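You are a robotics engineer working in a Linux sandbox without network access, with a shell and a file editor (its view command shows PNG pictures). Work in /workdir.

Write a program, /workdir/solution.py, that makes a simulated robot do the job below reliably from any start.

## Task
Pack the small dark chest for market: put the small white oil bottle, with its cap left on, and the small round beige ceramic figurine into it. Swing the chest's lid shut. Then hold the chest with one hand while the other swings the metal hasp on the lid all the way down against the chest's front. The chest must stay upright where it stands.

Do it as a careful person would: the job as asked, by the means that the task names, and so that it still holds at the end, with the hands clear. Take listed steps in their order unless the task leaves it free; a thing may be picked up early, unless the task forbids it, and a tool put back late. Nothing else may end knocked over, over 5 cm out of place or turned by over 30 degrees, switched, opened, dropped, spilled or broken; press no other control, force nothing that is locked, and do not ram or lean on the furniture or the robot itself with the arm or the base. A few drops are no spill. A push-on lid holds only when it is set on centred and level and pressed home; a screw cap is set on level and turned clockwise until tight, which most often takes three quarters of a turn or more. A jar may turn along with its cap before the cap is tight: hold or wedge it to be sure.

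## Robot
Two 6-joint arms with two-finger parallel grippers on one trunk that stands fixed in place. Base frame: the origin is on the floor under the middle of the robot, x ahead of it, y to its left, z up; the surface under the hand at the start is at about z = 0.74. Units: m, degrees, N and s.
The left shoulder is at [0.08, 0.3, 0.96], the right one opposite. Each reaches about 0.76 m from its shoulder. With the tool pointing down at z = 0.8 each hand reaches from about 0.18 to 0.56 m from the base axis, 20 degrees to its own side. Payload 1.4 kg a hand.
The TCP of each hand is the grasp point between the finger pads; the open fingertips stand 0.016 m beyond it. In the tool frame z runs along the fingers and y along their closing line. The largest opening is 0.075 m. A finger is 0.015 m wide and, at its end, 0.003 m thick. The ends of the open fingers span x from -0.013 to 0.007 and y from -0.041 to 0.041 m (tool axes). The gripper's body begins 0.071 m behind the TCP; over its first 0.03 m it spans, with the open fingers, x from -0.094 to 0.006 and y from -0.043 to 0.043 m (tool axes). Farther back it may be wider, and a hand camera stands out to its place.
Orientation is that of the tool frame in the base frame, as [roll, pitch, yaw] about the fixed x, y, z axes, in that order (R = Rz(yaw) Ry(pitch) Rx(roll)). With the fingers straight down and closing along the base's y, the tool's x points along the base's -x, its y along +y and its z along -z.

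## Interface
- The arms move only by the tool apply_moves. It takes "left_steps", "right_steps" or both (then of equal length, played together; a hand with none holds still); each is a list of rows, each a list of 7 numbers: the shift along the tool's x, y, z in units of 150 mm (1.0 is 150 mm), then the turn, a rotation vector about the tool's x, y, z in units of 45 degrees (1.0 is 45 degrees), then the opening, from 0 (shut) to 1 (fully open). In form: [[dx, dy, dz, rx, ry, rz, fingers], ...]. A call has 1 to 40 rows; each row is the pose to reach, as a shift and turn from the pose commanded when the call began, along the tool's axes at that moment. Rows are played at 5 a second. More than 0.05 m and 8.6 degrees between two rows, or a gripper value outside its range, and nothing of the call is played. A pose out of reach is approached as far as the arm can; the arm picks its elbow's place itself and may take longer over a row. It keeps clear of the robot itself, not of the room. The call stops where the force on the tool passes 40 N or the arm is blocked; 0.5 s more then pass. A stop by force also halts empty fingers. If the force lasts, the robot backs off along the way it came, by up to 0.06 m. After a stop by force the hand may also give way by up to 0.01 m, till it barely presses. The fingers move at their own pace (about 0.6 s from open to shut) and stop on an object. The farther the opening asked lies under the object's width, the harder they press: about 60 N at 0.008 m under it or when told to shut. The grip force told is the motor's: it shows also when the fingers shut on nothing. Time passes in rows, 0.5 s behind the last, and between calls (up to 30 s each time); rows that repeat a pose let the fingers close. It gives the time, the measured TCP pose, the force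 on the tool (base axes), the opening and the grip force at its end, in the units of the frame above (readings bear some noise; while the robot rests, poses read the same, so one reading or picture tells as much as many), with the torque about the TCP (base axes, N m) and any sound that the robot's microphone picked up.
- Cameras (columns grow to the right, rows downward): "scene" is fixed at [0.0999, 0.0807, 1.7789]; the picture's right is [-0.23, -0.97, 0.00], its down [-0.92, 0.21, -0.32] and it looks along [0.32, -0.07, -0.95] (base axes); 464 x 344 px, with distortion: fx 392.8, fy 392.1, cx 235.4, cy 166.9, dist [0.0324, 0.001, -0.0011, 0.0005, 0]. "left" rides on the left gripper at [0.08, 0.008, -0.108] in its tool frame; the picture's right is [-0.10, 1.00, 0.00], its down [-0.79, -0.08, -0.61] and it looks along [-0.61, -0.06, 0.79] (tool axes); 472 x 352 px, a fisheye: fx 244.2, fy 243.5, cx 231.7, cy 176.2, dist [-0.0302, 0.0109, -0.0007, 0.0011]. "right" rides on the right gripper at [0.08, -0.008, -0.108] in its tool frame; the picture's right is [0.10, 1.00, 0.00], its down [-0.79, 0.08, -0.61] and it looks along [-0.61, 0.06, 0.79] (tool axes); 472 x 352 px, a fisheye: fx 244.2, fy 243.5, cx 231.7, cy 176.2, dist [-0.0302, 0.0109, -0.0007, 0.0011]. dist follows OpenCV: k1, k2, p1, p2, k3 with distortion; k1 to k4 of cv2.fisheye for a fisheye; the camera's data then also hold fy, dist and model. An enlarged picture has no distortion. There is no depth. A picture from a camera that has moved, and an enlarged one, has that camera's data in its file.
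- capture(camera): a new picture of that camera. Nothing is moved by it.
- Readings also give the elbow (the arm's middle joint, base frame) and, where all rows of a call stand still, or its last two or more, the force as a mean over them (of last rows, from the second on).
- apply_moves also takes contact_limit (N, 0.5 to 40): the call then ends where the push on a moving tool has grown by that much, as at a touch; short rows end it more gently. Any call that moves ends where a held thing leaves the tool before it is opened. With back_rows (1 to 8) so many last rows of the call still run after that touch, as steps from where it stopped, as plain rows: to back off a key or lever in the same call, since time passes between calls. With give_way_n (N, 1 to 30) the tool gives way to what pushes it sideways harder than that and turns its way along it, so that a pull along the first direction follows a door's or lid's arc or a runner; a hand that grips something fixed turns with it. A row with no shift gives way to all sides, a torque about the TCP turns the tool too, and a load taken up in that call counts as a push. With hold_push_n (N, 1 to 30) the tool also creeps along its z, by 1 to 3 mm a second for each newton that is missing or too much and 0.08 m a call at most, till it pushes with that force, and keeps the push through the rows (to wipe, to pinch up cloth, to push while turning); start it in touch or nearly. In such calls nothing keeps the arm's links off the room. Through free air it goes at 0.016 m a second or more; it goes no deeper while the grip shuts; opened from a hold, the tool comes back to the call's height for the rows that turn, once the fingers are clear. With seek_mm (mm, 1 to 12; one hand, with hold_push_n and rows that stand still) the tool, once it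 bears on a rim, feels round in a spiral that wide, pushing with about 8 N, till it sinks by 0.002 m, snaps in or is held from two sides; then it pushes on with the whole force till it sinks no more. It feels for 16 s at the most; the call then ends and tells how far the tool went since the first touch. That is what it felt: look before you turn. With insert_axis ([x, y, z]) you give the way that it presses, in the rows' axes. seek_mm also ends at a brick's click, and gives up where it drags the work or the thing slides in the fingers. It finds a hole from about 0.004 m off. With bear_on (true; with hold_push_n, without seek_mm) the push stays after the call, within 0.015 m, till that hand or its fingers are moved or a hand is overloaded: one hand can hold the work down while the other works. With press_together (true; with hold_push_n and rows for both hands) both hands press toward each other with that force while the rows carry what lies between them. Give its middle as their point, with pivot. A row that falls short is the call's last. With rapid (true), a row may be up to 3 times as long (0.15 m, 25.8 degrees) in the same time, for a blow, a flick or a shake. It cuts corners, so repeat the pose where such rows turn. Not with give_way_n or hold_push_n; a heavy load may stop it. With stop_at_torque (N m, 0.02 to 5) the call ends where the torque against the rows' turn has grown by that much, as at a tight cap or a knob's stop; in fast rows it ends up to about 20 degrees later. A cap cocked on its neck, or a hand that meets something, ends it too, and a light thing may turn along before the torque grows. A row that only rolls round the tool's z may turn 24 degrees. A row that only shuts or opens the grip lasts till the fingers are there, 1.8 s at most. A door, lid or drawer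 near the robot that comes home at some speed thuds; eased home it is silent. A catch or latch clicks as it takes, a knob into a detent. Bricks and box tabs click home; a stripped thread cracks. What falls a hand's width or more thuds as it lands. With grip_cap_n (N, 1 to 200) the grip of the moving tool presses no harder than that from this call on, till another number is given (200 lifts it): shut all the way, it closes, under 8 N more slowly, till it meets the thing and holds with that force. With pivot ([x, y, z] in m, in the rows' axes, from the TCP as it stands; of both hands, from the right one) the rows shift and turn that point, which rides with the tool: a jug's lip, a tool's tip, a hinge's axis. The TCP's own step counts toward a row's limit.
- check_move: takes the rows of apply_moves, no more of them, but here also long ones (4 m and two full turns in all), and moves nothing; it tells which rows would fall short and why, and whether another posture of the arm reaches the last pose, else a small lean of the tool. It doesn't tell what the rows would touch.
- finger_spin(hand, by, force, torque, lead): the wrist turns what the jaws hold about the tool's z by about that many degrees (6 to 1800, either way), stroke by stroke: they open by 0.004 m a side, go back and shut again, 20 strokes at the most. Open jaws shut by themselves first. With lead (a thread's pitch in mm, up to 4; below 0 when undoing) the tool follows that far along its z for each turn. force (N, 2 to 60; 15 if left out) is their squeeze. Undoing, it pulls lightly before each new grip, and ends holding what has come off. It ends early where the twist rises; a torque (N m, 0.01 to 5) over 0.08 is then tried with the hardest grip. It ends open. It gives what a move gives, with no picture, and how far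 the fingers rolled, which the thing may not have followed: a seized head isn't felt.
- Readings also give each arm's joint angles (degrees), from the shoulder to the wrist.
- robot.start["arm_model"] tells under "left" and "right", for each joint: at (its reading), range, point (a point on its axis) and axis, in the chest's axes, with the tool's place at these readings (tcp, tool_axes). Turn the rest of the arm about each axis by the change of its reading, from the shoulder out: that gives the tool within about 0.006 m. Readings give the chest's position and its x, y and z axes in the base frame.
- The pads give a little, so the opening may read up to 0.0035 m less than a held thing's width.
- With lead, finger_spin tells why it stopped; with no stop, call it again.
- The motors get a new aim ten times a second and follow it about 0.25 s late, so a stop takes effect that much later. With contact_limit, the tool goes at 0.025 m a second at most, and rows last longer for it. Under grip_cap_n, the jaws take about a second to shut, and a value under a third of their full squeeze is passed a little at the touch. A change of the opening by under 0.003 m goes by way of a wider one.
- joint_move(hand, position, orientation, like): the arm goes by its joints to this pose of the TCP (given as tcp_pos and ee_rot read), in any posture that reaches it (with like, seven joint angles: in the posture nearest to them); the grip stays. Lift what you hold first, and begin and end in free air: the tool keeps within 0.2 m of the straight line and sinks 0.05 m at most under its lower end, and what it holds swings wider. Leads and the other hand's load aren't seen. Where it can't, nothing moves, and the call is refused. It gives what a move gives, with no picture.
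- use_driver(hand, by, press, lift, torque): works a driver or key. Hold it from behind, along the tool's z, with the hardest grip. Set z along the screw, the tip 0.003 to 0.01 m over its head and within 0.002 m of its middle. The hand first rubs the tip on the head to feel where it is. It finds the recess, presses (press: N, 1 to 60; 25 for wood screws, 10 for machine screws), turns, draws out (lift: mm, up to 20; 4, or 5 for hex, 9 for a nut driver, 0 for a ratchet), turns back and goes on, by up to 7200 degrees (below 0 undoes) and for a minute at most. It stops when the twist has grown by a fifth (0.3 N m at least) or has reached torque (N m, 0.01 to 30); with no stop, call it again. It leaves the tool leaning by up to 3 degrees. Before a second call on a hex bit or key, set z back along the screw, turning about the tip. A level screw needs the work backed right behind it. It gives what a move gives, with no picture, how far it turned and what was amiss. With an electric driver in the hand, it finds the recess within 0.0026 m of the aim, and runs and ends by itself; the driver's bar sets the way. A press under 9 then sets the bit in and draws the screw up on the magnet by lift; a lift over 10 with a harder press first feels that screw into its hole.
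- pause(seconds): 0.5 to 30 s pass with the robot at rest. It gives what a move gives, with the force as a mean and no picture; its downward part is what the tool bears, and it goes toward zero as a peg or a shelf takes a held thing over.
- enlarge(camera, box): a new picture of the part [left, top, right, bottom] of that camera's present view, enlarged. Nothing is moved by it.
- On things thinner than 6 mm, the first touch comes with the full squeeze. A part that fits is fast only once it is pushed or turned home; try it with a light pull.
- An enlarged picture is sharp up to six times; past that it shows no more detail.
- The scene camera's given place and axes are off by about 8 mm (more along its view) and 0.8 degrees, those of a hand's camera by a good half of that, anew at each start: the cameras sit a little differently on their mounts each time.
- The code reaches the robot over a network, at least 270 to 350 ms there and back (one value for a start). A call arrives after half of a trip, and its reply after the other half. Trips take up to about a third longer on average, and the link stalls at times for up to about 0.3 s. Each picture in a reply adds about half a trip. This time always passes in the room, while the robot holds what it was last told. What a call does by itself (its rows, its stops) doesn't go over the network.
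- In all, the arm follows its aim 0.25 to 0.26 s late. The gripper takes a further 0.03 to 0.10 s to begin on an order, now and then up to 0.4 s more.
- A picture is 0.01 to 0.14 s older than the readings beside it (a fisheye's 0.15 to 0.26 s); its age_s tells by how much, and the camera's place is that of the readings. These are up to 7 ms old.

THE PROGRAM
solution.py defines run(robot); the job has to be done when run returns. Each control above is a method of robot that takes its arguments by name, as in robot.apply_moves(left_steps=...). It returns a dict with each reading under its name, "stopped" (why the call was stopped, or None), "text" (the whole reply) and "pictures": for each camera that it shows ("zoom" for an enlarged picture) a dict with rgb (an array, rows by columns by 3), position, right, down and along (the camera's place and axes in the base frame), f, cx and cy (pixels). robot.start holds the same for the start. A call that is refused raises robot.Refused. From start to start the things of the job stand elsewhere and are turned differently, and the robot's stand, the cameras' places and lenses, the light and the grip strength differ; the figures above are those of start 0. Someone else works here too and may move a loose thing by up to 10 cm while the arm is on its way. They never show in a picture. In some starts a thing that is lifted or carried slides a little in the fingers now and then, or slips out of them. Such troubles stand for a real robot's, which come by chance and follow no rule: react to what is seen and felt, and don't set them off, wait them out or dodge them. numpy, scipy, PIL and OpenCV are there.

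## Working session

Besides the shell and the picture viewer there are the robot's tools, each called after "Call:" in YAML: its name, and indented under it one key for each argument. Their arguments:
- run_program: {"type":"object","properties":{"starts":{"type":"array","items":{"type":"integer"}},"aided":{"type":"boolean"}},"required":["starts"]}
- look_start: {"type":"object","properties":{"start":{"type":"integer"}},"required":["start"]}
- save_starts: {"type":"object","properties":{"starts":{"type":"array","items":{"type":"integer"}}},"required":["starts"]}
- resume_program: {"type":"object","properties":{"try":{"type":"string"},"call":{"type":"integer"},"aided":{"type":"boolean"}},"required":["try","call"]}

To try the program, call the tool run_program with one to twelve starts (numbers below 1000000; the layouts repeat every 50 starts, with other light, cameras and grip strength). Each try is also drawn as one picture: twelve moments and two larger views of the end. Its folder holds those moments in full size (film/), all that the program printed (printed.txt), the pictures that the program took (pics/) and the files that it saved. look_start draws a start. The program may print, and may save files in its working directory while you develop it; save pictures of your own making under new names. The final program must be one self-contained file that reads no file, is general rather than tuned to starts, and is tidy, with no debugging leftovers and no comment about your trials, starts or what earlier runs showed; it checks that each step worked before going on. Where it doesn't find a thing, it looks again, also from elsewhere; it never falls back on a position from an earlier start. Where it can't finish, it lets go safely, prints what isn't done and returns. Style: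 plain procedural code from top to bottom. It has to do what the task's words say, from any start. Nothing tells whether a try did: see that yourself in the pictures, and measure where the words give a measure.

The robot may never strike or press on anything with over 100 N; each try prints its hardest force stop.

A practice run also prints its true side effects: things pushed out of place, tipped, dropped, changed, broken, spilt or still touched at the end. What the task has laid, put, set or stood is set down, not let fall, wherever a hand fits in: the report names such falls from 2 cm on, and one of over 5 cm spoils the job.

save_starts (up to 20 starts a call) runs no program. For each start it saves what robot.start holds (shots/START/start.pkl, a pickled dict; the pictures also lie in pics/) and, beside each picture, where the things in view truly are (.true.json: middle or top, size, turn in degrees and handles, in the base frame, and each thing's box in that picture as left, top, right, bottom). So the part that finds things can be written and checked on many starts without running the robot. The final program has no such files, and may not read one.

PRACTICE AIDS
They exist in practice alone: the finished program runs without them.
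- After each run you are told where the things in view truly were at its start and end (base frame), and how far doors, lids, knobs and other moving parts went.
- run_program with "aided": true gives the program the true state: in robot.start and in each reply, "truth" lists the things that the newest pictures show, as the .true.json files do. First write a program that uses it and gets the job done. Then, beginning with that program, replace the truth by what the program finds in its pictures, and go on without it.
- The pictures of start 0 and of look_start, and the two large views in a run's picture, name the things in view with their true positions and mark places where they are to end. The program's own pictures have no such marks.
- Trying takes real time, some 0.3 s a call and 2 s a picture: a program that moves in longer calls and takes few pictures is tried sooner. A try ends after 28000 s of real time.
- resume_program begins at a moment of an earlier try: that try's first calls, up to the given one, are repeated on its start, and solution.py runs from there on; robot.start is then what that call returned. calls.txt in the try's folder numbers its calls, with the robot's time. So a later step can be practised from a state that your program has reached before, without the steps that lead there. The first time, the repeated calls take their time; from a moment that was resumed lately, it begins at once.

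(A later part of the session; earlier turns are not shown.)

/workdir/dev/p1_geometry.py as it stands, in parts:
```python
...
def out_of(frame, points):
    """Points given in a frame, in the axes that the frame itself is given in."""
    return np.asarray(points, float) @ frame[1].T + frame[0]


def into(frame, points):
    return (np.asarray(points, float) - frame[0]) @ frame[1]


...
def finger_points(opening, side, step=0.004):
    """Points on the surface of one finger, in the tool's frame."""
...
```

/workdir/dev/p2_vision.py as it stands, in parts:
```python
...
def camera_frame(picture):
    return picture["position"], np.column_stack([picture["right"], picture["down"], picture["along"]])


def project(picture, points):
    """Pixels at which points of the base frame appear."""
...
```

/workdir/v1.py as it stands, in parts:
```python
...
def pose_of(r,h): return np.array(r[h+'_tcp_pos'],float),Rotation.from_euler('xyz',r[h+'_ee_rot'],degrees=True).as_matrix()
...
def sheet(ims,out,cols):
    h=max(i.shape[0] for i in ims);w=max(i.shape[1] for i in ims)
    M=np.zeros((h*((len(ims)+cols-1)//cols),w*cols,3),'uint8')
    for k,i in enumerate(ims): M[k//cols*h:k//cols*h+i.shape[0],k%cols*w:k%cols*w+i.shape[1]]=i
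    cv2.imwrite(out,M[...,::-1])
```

View /workdir/pics/a.png

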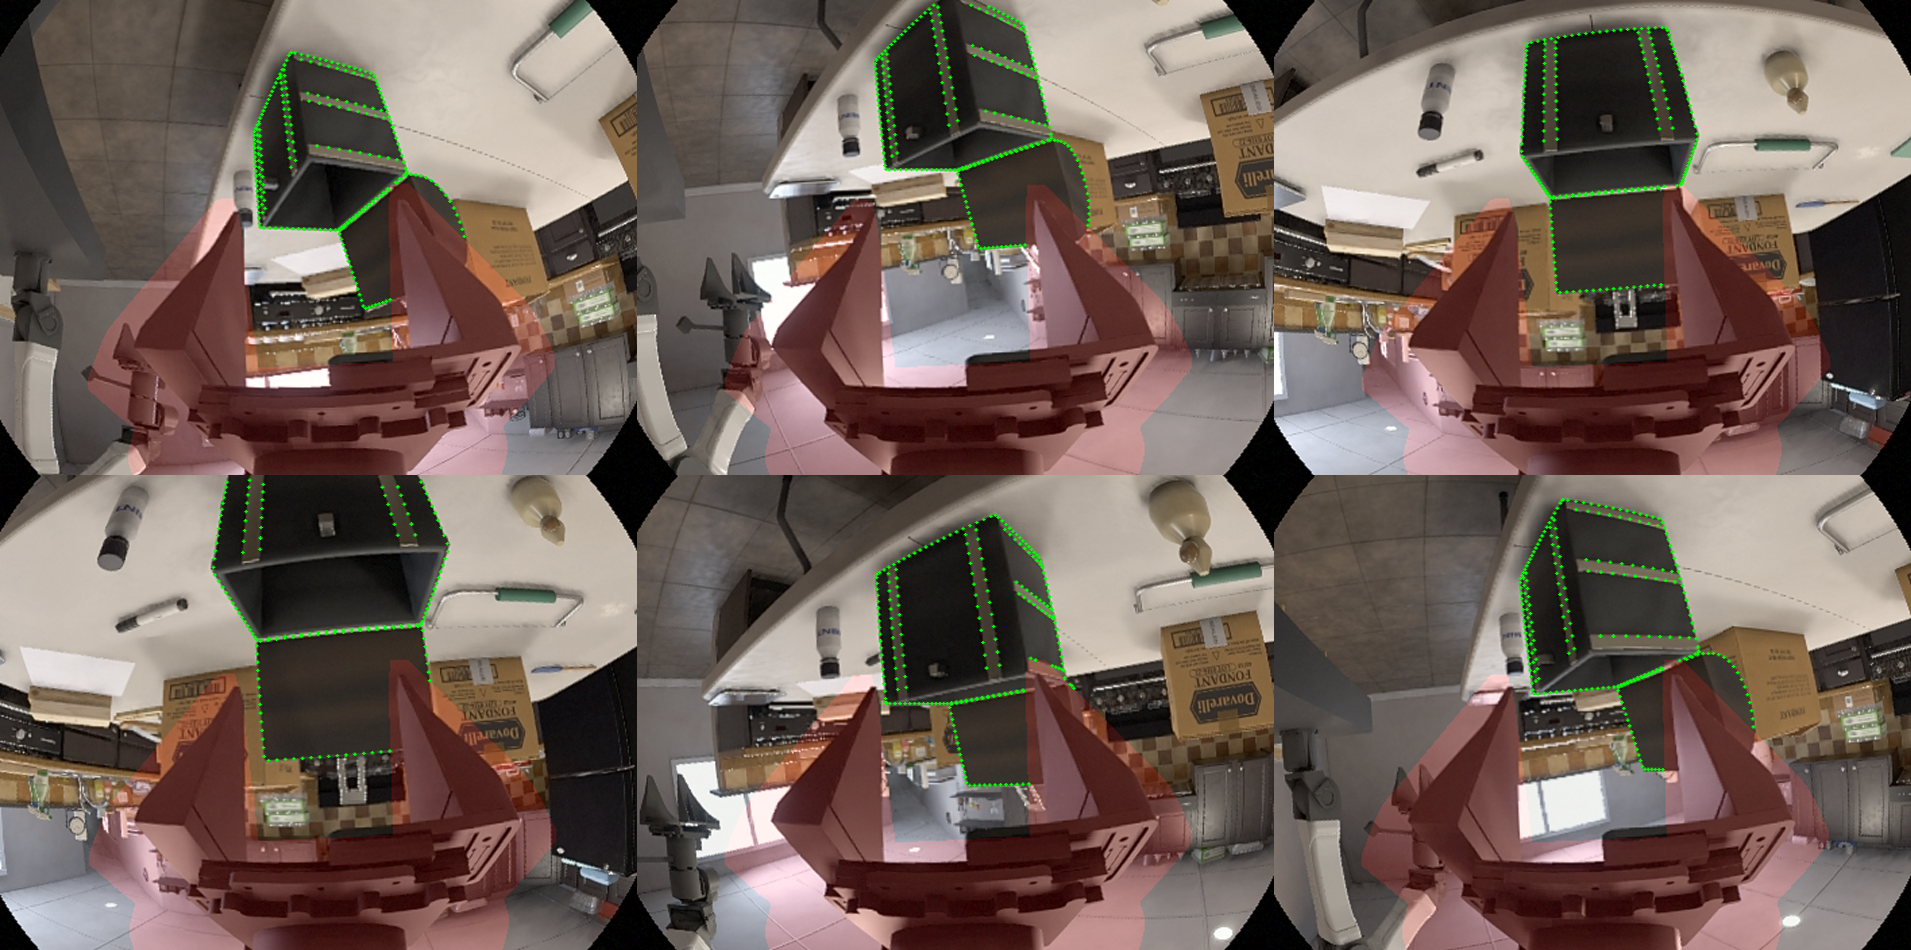

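```bash
cd /workdir; ls; ls dev runs; cat dev/p1_geometry.py dev/p2_vision.py
```

```text
dev
g1.py
g2.py
g3.py
g4.py
g5.py
g6.py
hand_fits.pkl
mont.py
pics
runs
shots
solution.py
start0
t1.py
tab.py
v1.py
dev:
base.py
p1_geometry.py
p2_vision.py
x1.py
x2.py
x3.py
x4.py
x5.py
x6.py

runs:
002_start1
004_start0
005_start0
006_start0
007_start2
008_start2
009_start2
010_start11
010_start13
010_start39
010_start7
"""Pack the oil bottle and the figurine into the chest, ease the lid shut, hold the chest and swing the hasp down.

Lengths are in metres and angles in degrees. A pose is a pair (position, rotation matrix).
The chest's frame has its origin under the middle of the box, x towards its back, y to its left and z up.
"""
import cv2
import numpy as np
from scipy.spatial.transform import Rotation

SIDE = {"left": 1, "right": -1}
TABLE = 0.74
FULL_OPENING = 0.075
UP = np.array([0.0, 0.0, 1.0])

# The chest: half depth, half width, height of the rim, and the lid's section as (from the hinge, above its underside).
DEPTH, WIDTH, RIM, WALL, FLOOR = 0.05, 0.07, 0.135, 0.007, 0.008
LID_OPEN = 100.0
LID_SECTION = [(0.0, 0.0), (0.003, 0.019), (0.0097, 0.031), (0.021, 0.039), (0.035, 0.0438), (0.05, 0.045),
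               (0.065, 0.0438), (0.079, 0.039), (0.0903, 0.031), (0.097, 0.019), (0.1, 0.0)]
HASP_OPEN, HASP_LENGTH, HASP_LIP, HASP_HALF_WIDTH = 120.0, 0.048, 0.012, 0.011

# The two things are round: each is a few convex parts, given as rings of (radius, height).
BOTTLE = {"name": "bottle", "radius": 0.015, "height": 0.086, "grip_height": 0.078, "grip_width": 0.024, "warmth": -1,
          "contrast": 0.035,
          "parts": [[(0.0135, 0.0), (0.015, 0.002), (0.015, 0.052), (0.0095, 0.065)], [(0.0115, 0.066), (0.012, 0.07), (0.012, 0.085), (0.011, 0.086)]]}
FIGURINE = {"name": "figurine", "radius": 0.0275, "height": 0.075, "grip_height": 0.058, "grip_width": 0.024, "warmth": 1,
            "contrast": 0.08,
            "parts": [[(0.02, 0.0), (0.0275, 0.015), (0.024, 0.033), (0.009, 0.048)], [(0.009, 0.048), (0.012, 0.059), (0.004, 0.075)]]}


# ---------------------------------------------------------------- geometry

def turn(vector):
    """Rotation matrix of a rotation vector in degrees."""
    return Rotation.from_rotvec(np.array(vector, float), degrees=True).as_matrix()


def turn_of(matrix):
    return Rotation.from_matrix(matrix).as_rotvec(degrees=True)


def yaw(angle):
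    return turn([0, 0, angle])


def heading_of(vector):
    return np.degrees(np.arctan2(vector[1], vector[0]))


def unit(vectors):
    return vectors / (np.linalg.norm(vectors, axis=-1, keepdims=True) + 1e-12)


def aim(heading, tilt, roll=0.0):
    """Tool axes with the fingers raised by tilt from straight down towards the heading."""
    return yaw(heading) @ turn([0, -tilt, 0]) @ np.diag([-1.0, 1.0, -1.0]) @ yaw(roll)


def out_of(frame, points):
    """Points given in a frame, in the axes that the frame itself is given in."""
    return np.asarray(points, float) @ frame[1].T + frame[0]


def into(frame, points):
    return (np.asarray(points, float) - frame[0]) @ frame[1]


def lid_frame(angle):
    """The lid in the chest's frame: x towards its hinge, z out of its dome."""
    return np.array([DEPTH, 0.0, RIM + 0.001]), turn([0, angle, 0])


def hasp_frame(lid, angle):
    """The hasp in the chest's frame: it hangs along -z from its pivot, and its lip stands out along -x."""
    return out_of(lid_frame(lid), [-2 * DEPTH - 0.004, 0, 0.009]), turn([0, lid + angle, 0])


def finger_section(z):
    """Where a finger's slanted edge lies along the tool's x, and how thick the finger is, at this place along its z."""
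    edge = np.interp(z, [-0.052, -0.048, -0.042, -0.03, -0.012, 0.016], [-0.094, -0.075, -0.062, -0.047, -0.031, -0.007])
    return edge, np.interp(z, [-0.058, -0.012, 0.016], [0.027, 0.009, 0.003])


def finger_points(opening, side, step=0.004):
    """Points on the surface of one finger, in the tool's frame."""
    points = []
    for z in np.arange(0.016, -0.0761, -step):
        edge, thickness = finger_section(z)
        points += [(x, side * (opening / 2 + thickness), z) for x in np.linspace(edge, 0.006, 6)]
        points += [(x, side * opening / 2, z) for x in (edge, 0.006)]
    return np.array(points)


def palm_points():
    """Points on the gripper's body and the wrist, in the tool's frame."""
    plate = [(x, y, z) for x in np.linspace(-0.094, 0.006, 6) for y in np.linspace(-0.043, 0.043, 5) for z in (-0.071, -0.095)]
    motor = [(-0.044 + 0.032 * np.cos(a), 0.032 * np.sin(a), z) for a in np.radians(range(0, 360, 45)) for z in (-0.12, -0.15, -0.18)]
    return np.array(plate + motor)


# ---------------------------------------------------------------- pictures and outlines

def camera_frame(picture):
    return picture["position"], np.column_stack([picture["right"], picture["down"], picture["along"]])


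def project(picture, points):
    """Pixels at which points of the base frame appear."""
    x, y, z = np.moveaxis(into(camera_frame(picture), points), -1, 0)
    k = picture.get("dist")
    if picture.get("model") == "fisheye":
        off_axis = np.hypot(x, y) + 1e-12
        angle = np.arctan2(off_axis, z)
        gain = angle * np.polyval([k[3], k[2], k[1], k[0], 1], angle ** 2) / off_axis
        x, y = x * gain, y * gain
    else:
        x, y = x / np.maximum(z, 1e-3), y / np.maximum(z, 1e-3)
        if k is not None:
            r2 = x * x + y * y
            gain = np.polyval([k[4], k[1], k[0], 1], r2)
            x, y = (x * gain + 2 * k[2] * x * y + k[3] * (r2 + 2 * x * x),
                    y * gain + 2 * k[3] * x * y + k[2] * (r2 + 2 * y * y))
    return np.stack([picture["cx"] + picture["f"] * x, picture["cy"] + picture.get("fy", picture["f"]) * y], -1)


def sight_line(picture, pixel):
    """Direction in the base frame along which a pixel looks."""
    lens = np.array([[picture["f"], 0, picture["cx"]], [0, picture.get("fy", picture["f"]), picture["cy"]], [0, 0, 1]])
    undistort = cv2.fisheye.undistortPoints if picture.get("model") == "fisheye" else cv2.undistortPoints
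    x, y = undistort(np.array([[pixel]], float), lens, np.array(picture.get("dist", np.zeros(4)), float))[0, 0]
    return unit(camera_frame(picture)[1] @ [x, y, 1.0])


def lightness(picture):
    """Brightness on a scale on which a step of 1 is a clear edge in any light."""
    grey = cv2.GaussianBlur(picture["rgb"].astype(np.float32).mean(2), (0, 0), 0.7)
    return 9 * np.sqrt((grey + 3) / np.percentile(grey, 85)).astype(np.float32)


def unlike(picture, thing):
    """How little each pixel has of the thing's tint, whatever the shade: the figurine is yellower than the table, the bottle bluer."""
    red, green, blue = np.moveaxis(np.log(cv2.GaussianBlur(picture["rgb"].astype(np.float32), (0, 0), 1.0) + 10), -1, 0)
    return (blue - (red + green) / 2) * np.float32(thing["warmth"] / thing["contrast"])


def sample(image, pixels):
    pixels = np.asarray(pixels, np.float32)
    return cv2.remap(image, pixels[..., 0], pixels[..., 1], cv2.INTER_LINEAR, borderMode=cv2.BORDER_REPLICATE)


def edge_points(start, end, bright, step):
    """Rows of (point, direction along the edge, direction to its bright side) for a straight edge."""
    start, end = np.asarray(start, float), np.asarray(end, float)
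    count = max(1, round(np.linalg.norm(end - start) / step))
    return [(start + (end - start) * (i + 0.5) / count, unit(end - start), bright) for i in range(count)]


def silhouette(parts, eye, step):
    """The outline that convex parts, given by their corners, show together to an eye; it is dark on the inside."""
    view = unit(np.vstack(parts).mean(0) - eye)
    across = unit(np.cross(view, [0.13, 0.27, 0.95]))

    def flat(points):
        rays = points - eye
        return (1000 * rays @ np.column_stack([across, np.cross(view, across)]) / np.maximum(rays @ view, 1e-3)[:, None]).astype(np.float32)

    rims = [part[cv2.convexHull(flat(part), returnPoints=False)[:, 0]] for part in parts]
    outline = []
    for rim in rims:
        rows = []
        for start, end in zip(rim, np.roll(rim, -1, 0)):
            outward = unit(np.cross(end - start, start - eye))
            rows += edge_points(start, end, outward * np.sign(outward @ (start - rim.mean(0))), step)
        rows = np.array(rows)
        for other in (flat(other) for other in rims if other is not rim):
            rows = rows[[cv2.pointPolygonTest(other, (float(x), float(y)), False) < 0 for x, y in flat(rows[:, 0])]]
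        outline.append(rows)
    return np.concatenate(outline)


def chest_outline(eye, lid):
    """The dark chest's silhouette and the edges of the pale straps on those walls that face the eye."""
    box = np.array([(x * (DEPTH - dx), y * (WIDTH - dy), RIM / 2 + z * (RIM / 2 - dz))
                    for x in (-1, 1) for y in (-1, 1) for z in (-1, 1) for dx, dy, dz in 0.0012 * (1 - np.eye(3))])
    dome = out_of(lid_frame(lid), [(-along, y, up) for along, up in LID_SECTION for y in (-WIDTH, WIDTH)])
    rows = list(silhouette([box, dome], eye, 0.007))
    front = -DEPTH - 0.001
    if eye[0] < front - 0.1 * np.linalg.norm(eye):
        for y, bright in ((-0.0508, 1), (-0.0402, -1), (0.0402, 1), (0.0508, -1)):
            rows += edge_points((front, y, 0.004), (front, y, 0.13), (0, bright, 0), 0.01)
    wall = np.sign(eye[1]) * (WIDTH + 0.001)
    if abs(eye[1]) > WIDTH + 0.2 * np.linalg.norm(eye):
        for z, bright in ((0.012, -1), (0.0625, 1), (0.0725, -1), (0.123, 1)):
            rows += edge_points((-0.045, wall, z), (0.045, wall, z), (0, 0, bright), 0.01)
    return np.array(rows)


def thing_parts(thing):
    angles = np.radians(range(0, 360, 15))
    return [np.array([(r * np.cos(a), r * np.sin(a), z) for r, z in rings for a in angles]) for rings in thing["parts"]]


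def thing_outline(eye, thing):
    return silhouette(thing_parts(thing), eye, 0.003)


def hand_mask(picture, tool, opening):
    """True where a hand's own fingers and body fill its camera's picture."""
    mask = np.zeros(picture["rgb"].shape[:2], np.uint8)
    for points in (finger_points(opening, 1), finger_points(opening, -1), palm_points()):
        pixels = np.clip(project(picture, out_of(tool, points)), -5000, 5000)
        cv2.fillConvexPoly(mask, cv2.convexHull(pixels.astype(np.int32)), 1)
    margin = 2 * int(0.02 * picture["f"]) + 1
    return cv2.dilate(mask, np.ones((margin, margin), np.uint8)) > 0


def draw_outline(picture, outline, pose, hidden):
    """Points of an outline that the picture can show at this pose, their pixels, and unit steps to their bright side."""
    rows = outline(into(pose, picture["position"]))
    pixels, along, bright = (project(picture, out_of(pose, rows[:, 0] + shift)) for shift in (0, 1e-4 * rows[:, 1], 1e-4 * rows[:, 2]))
    normals = unit((along - pixels) @ [[0, 1], [-1, 0]])
    normals *= np.sign(np.sum(normals * (bright - pixels), 1))[:, None]
    height, width = picture["rgb"].shape[:2]
    keep = np.all((pixels > 3) & (pixels < [width - 4, height - 4]), 1)
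    if hidden is not None:
        keep[keep] = ~hidden[pixels[keep, 1].astype(int), pixels[keep, 0].astype(int)]
    return rows[keep, 0], pixels[keep], normals[keep]


def search(picture, image, outline, guesses, span, stride, hidden=None):
    """Slide each guess's outline over the picture by up to span pixels; gives the poses where it lies best, best first."""
    soft = cv2.GaussianBlur(image, (0, 0), 0.6 * stride)
    slope = [np.pad(cv2.Sobel(soft, cv2.CV_32F, dx, 1 - dx) * (stride / 4) * (1 if hidden is None else ~hidden), span + 1) for dx in (1, 0)]
    steps = np.arange(-span, span + 1, stride)
    shifts = np.stack(np.meshgrid(steps, steps), -1).reshape(-1, 2)
    found = []
    for guess in guesses:
        _, pixels, normals = draw_outline(picture, outline, guess, None)
        if len(pixels) < 12:
            continue
        columns, rows = np.moveaxis(np.round(pixels).astype(int) + span + 1 + shifts[:, None], -1, 0)
        scores = np.clip(slope[0][rows, columns] * normals[:, 0] + slope[1][rows, columns] * normals[:, 1], -0.3, 1).sum(1)
        scores /= np.sqrt(len(pixels))
        middle = pixels.mean(0)
        swing = turn(np.degrees(np.cross(sight_line(picture, middle), sight_line(picture, middle + shifts[scores.argmax()]))))
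        found.append((scores.max(), (picture["position"] + swing @ (guess[0] - picture["position"]), swing @ guess[1]), guess))
    return [(pose, guess) for _, pose, guess in sorted(found, key=lambda item: -item[0])]


def fit(picture, image, outline, pose, guess, pivot, shift_spread, turn_spread, reach, hidden=None):
    """Pull an outline onto the picture's edges, within reach pixels.

    The result may differ from the guess by about the given shift and the given turn round the pivot.
    Gives the pose, the share of the outline that lies on an edge, and the number of its points that do.
    """
    spread = np.concatenate([np.broadcast_to(shift_spread, 3), np.broadcast_to(turn_spread, 3)]).astype(float)

    def moved(change):
        swing = turn(change[3:])
        return pivot + swing @ (guess[0] - pivot) + change[:3], swing @ guess[1]

    change = np.concatenate([np.zeros(3), turn_of(pose[1] @ guess[1].T)])
    change[:3] = pose[0] - moved(change)[0]
    for limit in np.maximum(reach * np.array([1, 1, 0.7, 0.5, 0.35, 0.25, 0.25]), 2.5):
        points, pixels, normals = draw_outline(picture, outline, moved(change), hidden)
        if len(points) < 12:
            return moved(change), 0.0, 0
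        offsets = np.arange(-limit - 1.5, limit + 1.6, 0.5)
        profiles = sample(image, pixels[:, None] + offsets[:, None] * normals[:, None])
        steps, offsets = profiles[:, 6:] - profiles[:, :-6], offsets[3:-3]
        peak = (np.minimum(steps, 1 + 0.2 * steps) * np.exp(-0.5 * (offsets / limit) ** 2)).argmax(1)
        height = steps[np.arange(len(peak)), peak]
        crest = np.maximum(steps - 0.6 * height[:, None], 0) * (abs(offsets - offsets[peak, None]) <= 2) + 1e-9
        misses = crest @ offsets / crest.sum(1)
        strength = np.clip(1.5 * height - 0.4, 0, 1)
        slopes = np.column_stack([np.sum((project(picture, out_of(moved(change + nudge), points)) - pixels) * normals, 1)
                                  for nudge in np.diag(spread * 1e-3)]) * 1e3
        update = np.zeros(6)
        for _ in range(4):
            weights = strength / (1 + ((misses - slopes @ update) / (0.3 * limit)) ** 2) / (0.5 * limit) ** 2
            update = np.linalg.solve(slopes.T * weights @ slopes + np.eye(6), slopes.T * weights @ misses - change / spread)
        change = change + update * spread
    hits = (abs(misses - slopes @ update) < max(1.0, 0.3 * limit)) * strength
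    return moved(change), hits.mean(), hits.sum()
```

```bash
cd /workdir; cat dev/base.py; cat v1.py; cat t1.py; cat mont.py
```

```text
import numpy as np, pickle, cv2
from scipy.spatial.transform import Rotation as Rot
SIDE={'left':1,'right':-1}
def rot(v): return Rot.from_rotvec(v).as_matrix()
def rotvec(R): return Rot.from_matrix(R).as_rotvec()
def rz(a): return rot([0,0,np.radians(a)])
def ry(a): return rot([0,np.radians(a),0])
def rx(a): return rot([np.radians(a),0,0])
DOWN=np.diag([-1.,1.,-1.])
def aim(heading,tilt,roll=0): return rz(heading)@ry(-tilt)@DOWN@rz(roll)
def pose(r,h): return np.array(r[h+'_tcp_pos'],float),Rot.from_euler('xyz',r[h+'_ee_rot'],degrees=True).as_matrix()
L1,L2,L3=0.2639,0.2523,0.0741
def ik(h,p,R):
    s=SIDE[h]
    W=p+R@np.array([-0.044,0,-0.166])-np.array([0.06,0.3*s,0.9602])
    az=np.degrees(np.arctan2(W[1],W[0]))
    A=rz(-az)@R
    z=A[:,2]
    side=np.degrees(np.arcsin(np.clip(z[1],-1,1)))
    pit=np.degrees(np.arctan2(z[0],z[2]))%360
    r=np.hypot(W[0],W[1])-0.02-L3*np.sin(np.radians(pit)); u=W[2]-L3*np.cos(np.radians(pit))
    d=np.hypot(r,u)
    c=(d*d-L1*L1-L2*L2)/(2*L1*L2)
    if abs(c)>1: return None
    b=np.arccos(c)
    q2=np.degrees(np.arctan2(r,u)-np.arctan2(L2*np.sin(b),L1+L2*np.cos(b)))
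    q4=np.degrees(b)+13.76
    M=(ry(pit)@rx(-side)).T@A
    ro=np.degrees(np.arctan2(M[1,0],M[0,0]))
    return np.array([-s*az,q2,0,q4,pit-q2-q4,90+s*side,-s*ro])
class Dev:
    def __init__(s,robot):
        s.rb=robot; s.r=robot.start; s.log=[('start',{},robot.start)]
        s.cmd={h:pose(s.r,h) for h in SIDE}; s.open={h:1. for h in SIDE}
    def call(s,name,**k):
        r=getattr(s.rb,name)(**k); s.log.append((name,k,r))
        if 'left_tcp_pos' in r: s.r=r
        return r
    def save(s): pickle.dump(s.log,open('log.pkl','wb'))
    def go(s,h,p,R,o=None,step=0.03,ang=7,hold=1,**k):
        p=np.array(p,float); p0,R0=s.cmd[h]
        if o is not None: s.open[h]=o
        d=R0.T@(p-p0); w=rotvec(R0.T@R)
        n=int(max(1,np.ceil(np.linalg.norm(d)/step),np.ceil(np.degrees(np.linalg.norm(w))/ang)))
        n=min(n,40-hold)
        rows=[[*(d*f/0.15),*(w*f/np.radians(45)),s.open[h]] for f in [*(np.arange(1,n+1)/n),*[1]*hold]]
        r=s.call('apply_moves',**{h+'_steps':np.array(rows).tolist()},**k)
        s.cmd[h]=(p,R)
        pm,Rm=pose(r,h)
        q=ik(h,p,R)
        print(len(s.log)-1,h,'to',p.round(3),'err mm',((pm-p)*1000).round(1),'deg',np.degrees(rotvec(Rm@R.T)).round(1),'F',r[h+'_wrist_force'],'q',r[h+'_joint angles'],'ik',None if q is None else q.round(1),r['stopped'])
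        return r
    def zoom(s,cam,X,size,pic=None):
        pic=pic or s.call('capture',camera=cam)['pictures'][cam]
        u,v=project(pic,X); w=size/np.linalg.norm(np.array(X)-pic['position'])*pic['f']
        H,Wd=pic['rgb'].shape[:2]
        return s.call('enlarge',camera=cam,box=[int(max(0,u-w)),int(max(0,v-w*.75)),int(min(Wd,u+w)),int(min(H,v+w*.75))])
def project(pic,X):
    d=(np.asarray(X,float)-pic['position'])@np.array([pic['right'],pic['down'],pic['along']]).T
    x,y,z=d[...,0],d[...,1],d[...,2]
    k=pic.get('dist')
    if pic.get('model')=='fisheye':
        r=np.hypot(x,y)+1e-12; t=np.arctan2(r,z); t2=t*t
        g=t*(1+t2*(k[0]+t2*(k[1]+t2*(k[2]+t2*k[3]))))/r
        x,y=x*g,y*g
    else:
        x,y=x/z,y/z
        if k is not None:
            r2=x*x+y*y; g=1+r2*(k[0]+r2*(k[1]+r2*k[4]))
            x,y=x*g+2*k[2]*x*y+k[3]*(r2+2*x*x),y*g+k[2]*(r2+2*y*y)+2*k[3]*x*y
    return np.stack([pic['cx']+pic['f']*x,pic['cy']+pic.get('fy',pic['f'])*y],-1)
def truth(r): return {t['name']:t for t in r['truth']}
def chest(r):
    T=truth(r); c=T['small dark chest']; psi=c['yaw']+90
    return np.array([*c['centre'][:2],0.74])+rz(psi)@[0.006,0,0],psi
def lidp(f,h,v,a):
    a=np.radians(a); return np.array([.05-f*np.cos(a)+h*np.sin(a),v,.136+f*np.sin(a)+h*np.cos(a)])
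def state(r):
    T=truth(r); c=T['small dark chest']
    return (T.get('chest lid',{}).get('now'),T.get('chest hasp',{}).get('now'),c['centre'],c['yaw'],c['tilt'],[l for l in r['text'].split('\n') if 'sound' in l or 'heard' in l])
import pickle,json,glob,time,sys
import numpy as np
np.set_printoptions(suppress=True,linewidth=170)
exec(open('dev/p1_geometry.py').read()+open('dev/p2_vision.py').read())
def truthS(s):
    T={}
    for c in ['scene','left','right']:
        for t in json.load(open(f'shots/{s}/pics/000_{c}.true.json'))['things']: T.setdefault(t['name'],t)
    return T
def true_chest(T):
    c=T['small dark chest']; R=yaw(c['yaw']+90)
    return np.array([*c['centre'][:2],0.74])+R@[0.006,0,0],R
def pose_of(r,h): return np.array(r[h+'_tcp_pos'],float),Rotation.from_euler('xyz',r[h+'_ee_rot'],degrees=True).as_matrix()
def overlay(pic,outline,pose,hidden=None,s=2,g=.7,im=None,col=(0,255,0)):
    if im is None:
        im=(255*(pic['rgb']/255.)**g).astype('uint8')
        if hidden is not None: im[hidden,0]=np.minimum(255,im[hidden,0].astype(int)+40)
        im=cv2.resize(im,None,fx=s,fy=s,interpolation=cv2.INTER_CUBIC)
    _,px,n=draw_outline(pic,outline,pose,hidden)
    for p in px: cv2.circle(im,tuple(np.round(((p+.5)*s-.5)*8).astype(int)),9,col,-1,cv2.LINE_AA,3)
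    return im
def sheet(ims,out,cols):
    h=max(i.shape[0] for i in ims);w=max(i.shape[1] for i in ims)
    M=np.zeros((h*((len(ims)+cols-1)//cols),w*cols,3),'uint8')
    for k,i in enumerate(ims): M[k//cols*h:k//cols*h+i.shape[0],k%cols*w:k%cols*w+i.shape[1]]=i
    cv2.imwrite(out,M[...,::-1])
from v1 import *
out=lambda e:chest_outline(e,100)
ims=[];data={}
for f in sorted(glob.glob('runs/010*/log.pkl')):
    log=pickle.load(open(f,'rb')); C=true_chest({t['name']:t for t in log[0][2]['truth']})
    for i,(n,k,r) in enumerate(log):
        if n=='apply_moves': last=r
        if n=='capture':
            h=k['camera']; pic=r['pictures'][h]; tool=pose_of(last,h)
            hid=hand_mask(pic,tool,last[h+'_opening']); img=lightness(pic); eye=pic['position']
            t0=time.time()
            gs=[]
            for ro in(-4,0,4):
                S=turn(ro*unit(C[0]+[0,0,.1]-eye)); gs.append((eye+S@(C[0]-eye),S@C[1]))
            res=[fit(pic,img,out,p,C,tool[0],.012,4,8,hid) for p,g in search(pic,img,out,gs,48,3,hid)]
            if not res: continue
            P,share,cnt=max(res,key=lambda a:a[2])
            tp=out_of(C,into(P,tool[0])); dR=C[1]@P[1].T
            data.setdefault((f,h),[]).append((i,tool,P,C,share,cnt,last[h+'_joint angles']))
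            if '_start7' in f or '_start13' in f: print(f[9:16],h[0],i,'%.2f %3d'%(share,cnt),((tp-tool[0])*1000).round(1),turn_of(dR).round(1),'tool',turn_of(tool[1].T@dR@tool[1]).round(1),np.round(last[h+'_joint angles'])[[0,1,3,4,5,6]])
            if '_start7' in f and i in(8,10,16,20,28,30): ims.append(overlay(pic,out,P,hid,s=1.35))
pickle.dump(data,open('hand_fits.pkl','wb'))
sheet(ims,'pics/a.png',3)
import sys
from PIL import Image, ImageDraw
import numpy as np
def mont(files,out,cols=3,scale=1.0,gamma=1.0,label=True):
    ims=[Image.open(f).convert('RGB') for f in files]
    if gamma!=1: ims=[Image.fromarray((255*(np.asarray(i)/255.)**gamma).astype('uint8')) for i in ims]
    ims=[i.resize((int(i.width*scale),int(i.height*scale)),Image.LANCZOS) for i in ims]
    w=max(i.width for i in ims);h=max(i.height for i in ims)
    rows=(len(ims)+cols-1)//cols
    m=Image.new('RGB',(w*cols,h*rows))
    for k,i in enumerate(ims):
        if label: ImageDraw.Draw(i).text((3,3),'/'.join(files[k].split('/')[-3::2]),fill=(255,255,0))
        m.paste(i,((k%cols)*w,(k//cols)*h))
    m.save(out)
if __name__=='__main__':
    mont(sys.argv[5:],sys.argv[1],int(sys.argv[2]),float(sys.argv[3]),float(sys.argv[4]))
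```

```bash
cd /workdir; python3 mont.py pics/a.png 3 1.2 0.8 shots/0/pics/000_scene.png shots/0/pics/000_left.png shots/0/pics/000_right.png shots/7/pics/000_scene.png shots/7/pics/000_left.png shots/7/pics/000_right.png shots/13/pics/000_scene.png shots/13/pics/000_left.png shots/13/pics/000_right.png; ls shots/0/pics; cat dev/x6.py; cat tab.py
```

```text
000_left.json
000_left.png
000_left.true.json
000_right.json
000_right.png
000_right.true.json
000_scene.json
000_scene.png
000_scene.true.json
def run(robot):
    D=Dev(robot); T=truth(robot.start); S=robot.start['pictures']['scene']
    C,psi=chest(robot.start)
    W=lambda X:C+rz(psi)@X
    rng=np.random.default_rng(1)
    try:
        for h in SIDE:
            s=SIDE[h]
            D.go(h,[0.22,0.52*s,0.95],aim(45*s,20))
        D.zoom('scene',C+[0.02,0,0.1],0.2,S)
        D.zoom('scene',T['small oil bottle']['centre'],0.1,S)
        D.zoom('scene',T['cream hen figurine']['centre'],0.1,S)
        for h in SIDE:
            s=SIDE[h]
            D.go(h,[0.36,0.3*s,0.98],aim(0,35))
            for hd,t,dist,z,ro in ((60,30,.16,.22,0),(45,50,.17,.2,0),(30,30,.13,.23,0),(15,60,.14,.22,0),(0,35,.12,.22,0),(0,35,.08,.22,0),(0,35,.04,.22,0),(0,45,.10,.22,0),(0,75,.13,.25,0),(30,80,.15,.25,0),(30,45,.15,.15,0),(60,45,.15,.17,0),(60,70,.17,.22,0),(65,70,.17,.22,40),(65,70,.17,.22,-40),(60,30,.16,.22,0)):
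                R=aim(psi-s*hd,t,ro); p=W(rz(-s*hd)@[-dist,0,z])
                q=ik(h,p,R)
                if q is None or q[3]<25 or q[3]>170 or abs(q[4])>85 or abs(q[5]-90)>85 or abs(q[6])>115: continue
                D.go(h,p,R,hold=2)
                D.call('capture',camera=h)
            D.go(h,[0.36,0.3*s,0.98],aim(0,35))
            for n in (['small oil bottle'] if s<0 else ['cream hen figurine']):
                O=np.array(T[n]['centre']); hd=np.degrees(np.arctan2(O[1]-.3*s,O[0]-.06))
                for t,z,b in ((35,.92,.05),(35,.88,.03),(35,.85,.01)):
                    D.go(h,np.array([O[0],O[1],z])-rz(hd)@[b,0,0],aim(hd,t),hold=2)
                    D.zoom(h,O,0.07)
                D.go(h,np.array([O[0],O[1],.95])-rz(hd)@[b,0,0],aim(hd,40))
            D.go(h,[0.22,0.52*s,0.95],aim(45*s,20))
    finally: D.save()
import json,pickle,glob,numpy as np
for s in range(40):
    d=pickle.load(open(f'shots/{s}/start.pkl','rb'))
    T={}
    for c in ['scene','left','right']:
        for t in json.load(open(f'shots/{s}/pics/000_{c}.true.json'))['things']: T.setdefault(t['name'],t)
    g=lambda n:T.get(n,{})
    c=g('small dark chest');b=g('small oil bottle');f=[t for n,t in T.items() if 'figurine' in n][0]
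    print(s,'C',c['centre'],c['size'],c['yaw'],'B',b['centre'],b['size'],'F',f['name'],f['centre'],f['size'],f['yaw'],'lid',g('chest lid').get('now'),g('chest hasp').get('now'),'L',d['left_tcp_pos'],'R',d['right_tcp_pos'],d['pictures']['scene']['position'])
    print('     ',[(n,t['centre'][:2]) for n,t in T.items() if n not in('small dark chest','small oil bottle','chest lid','chest hasp','lid') and 'figurine' not in n])
```

View /workdir/pics/a.png

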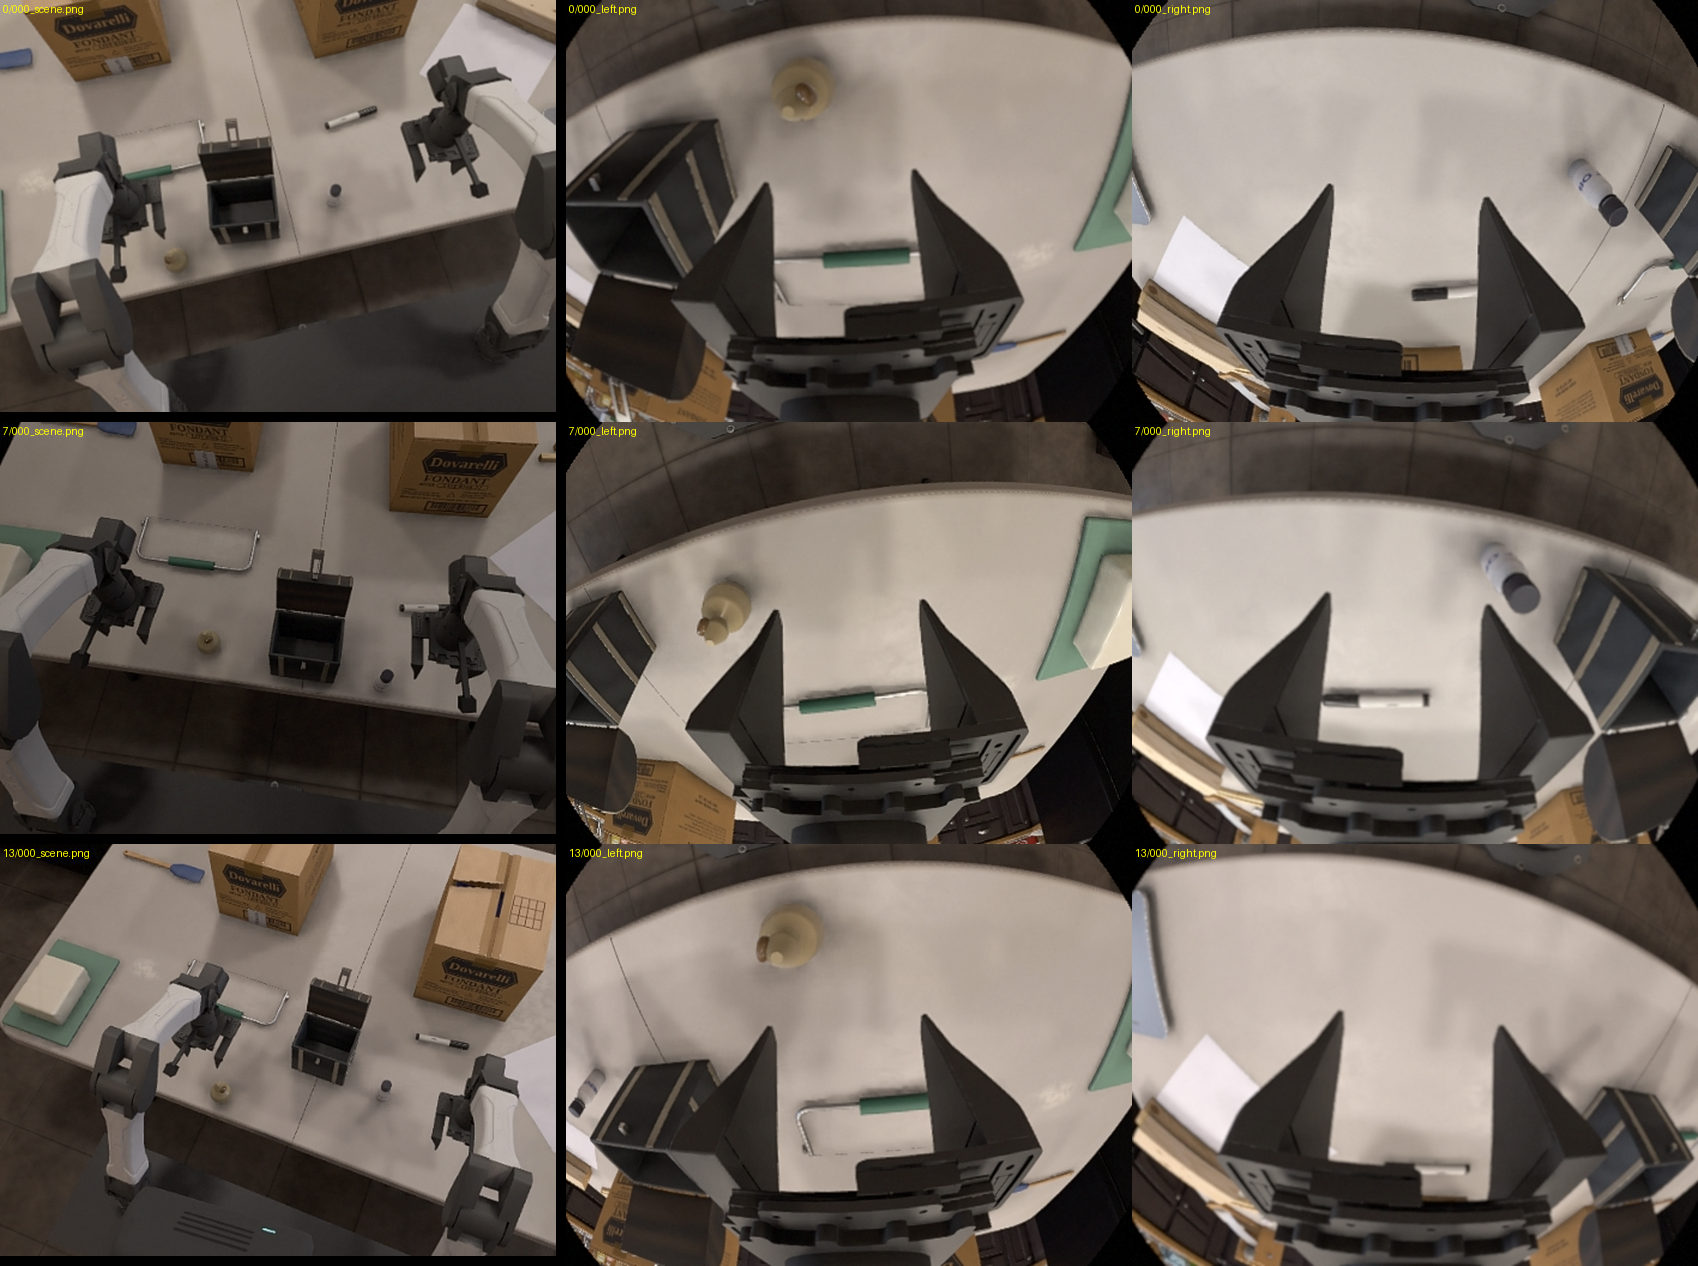

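```bash
cd /workdir; cat > t2.py <<'E'
from v1 import *
ims=[]
for s,h in((0,'right'),(3,'left')):
    d=pickle.load(open(f'shots/{s}/start.pkl','rb')); pic=d['pictures'][h]; tool=pose_of(d,h)
    print(into(tool,pic['position']),(tool[1].T@camera_frame(pic)[1]).T.round(3),d[h+'_opening'],pic['f'],pic['cx'],pic['cy'])
    S=4
    im=(255*(pic['rgb']/255.)**.5).astype('uint8'); im=cv2.resize(im,None,fx=S,fy=S,interpolation=cv2.INTER_CUBIC)
    for sd in(1,-1):
        for p in project(pic,out_of(tool,finger_points(d[h+'_opening'],sd))): cv2.circle(im,tuple(np.round(((p+.5)*S-.5)*8).astype(int)),12,(0,255,0),-1,cv2.LINE_AA,3)
    ims.append(im[120*S:340*S,50*S:420*S])
sheet(ims,'pics/a.png',1)
E
python3 t2.py
```

```text
[ 0.0811126  -0.00756208 -0.10751182] [[ 0.097  0.995  0.001]
 [-0.787  0.077 -0.612]
 [-0.609  0.059  0.791]] 0.0751 244.2 231.7 176.2
[ 0.0795597   0.00773389 -0.10814037] [[-0.099  0.995 -0.   ]
 [-0.788 -0.078 -0.61 ]
 [-0.607 -0.06   0.792]] 0.0751 244.2 231.7 176.2
```

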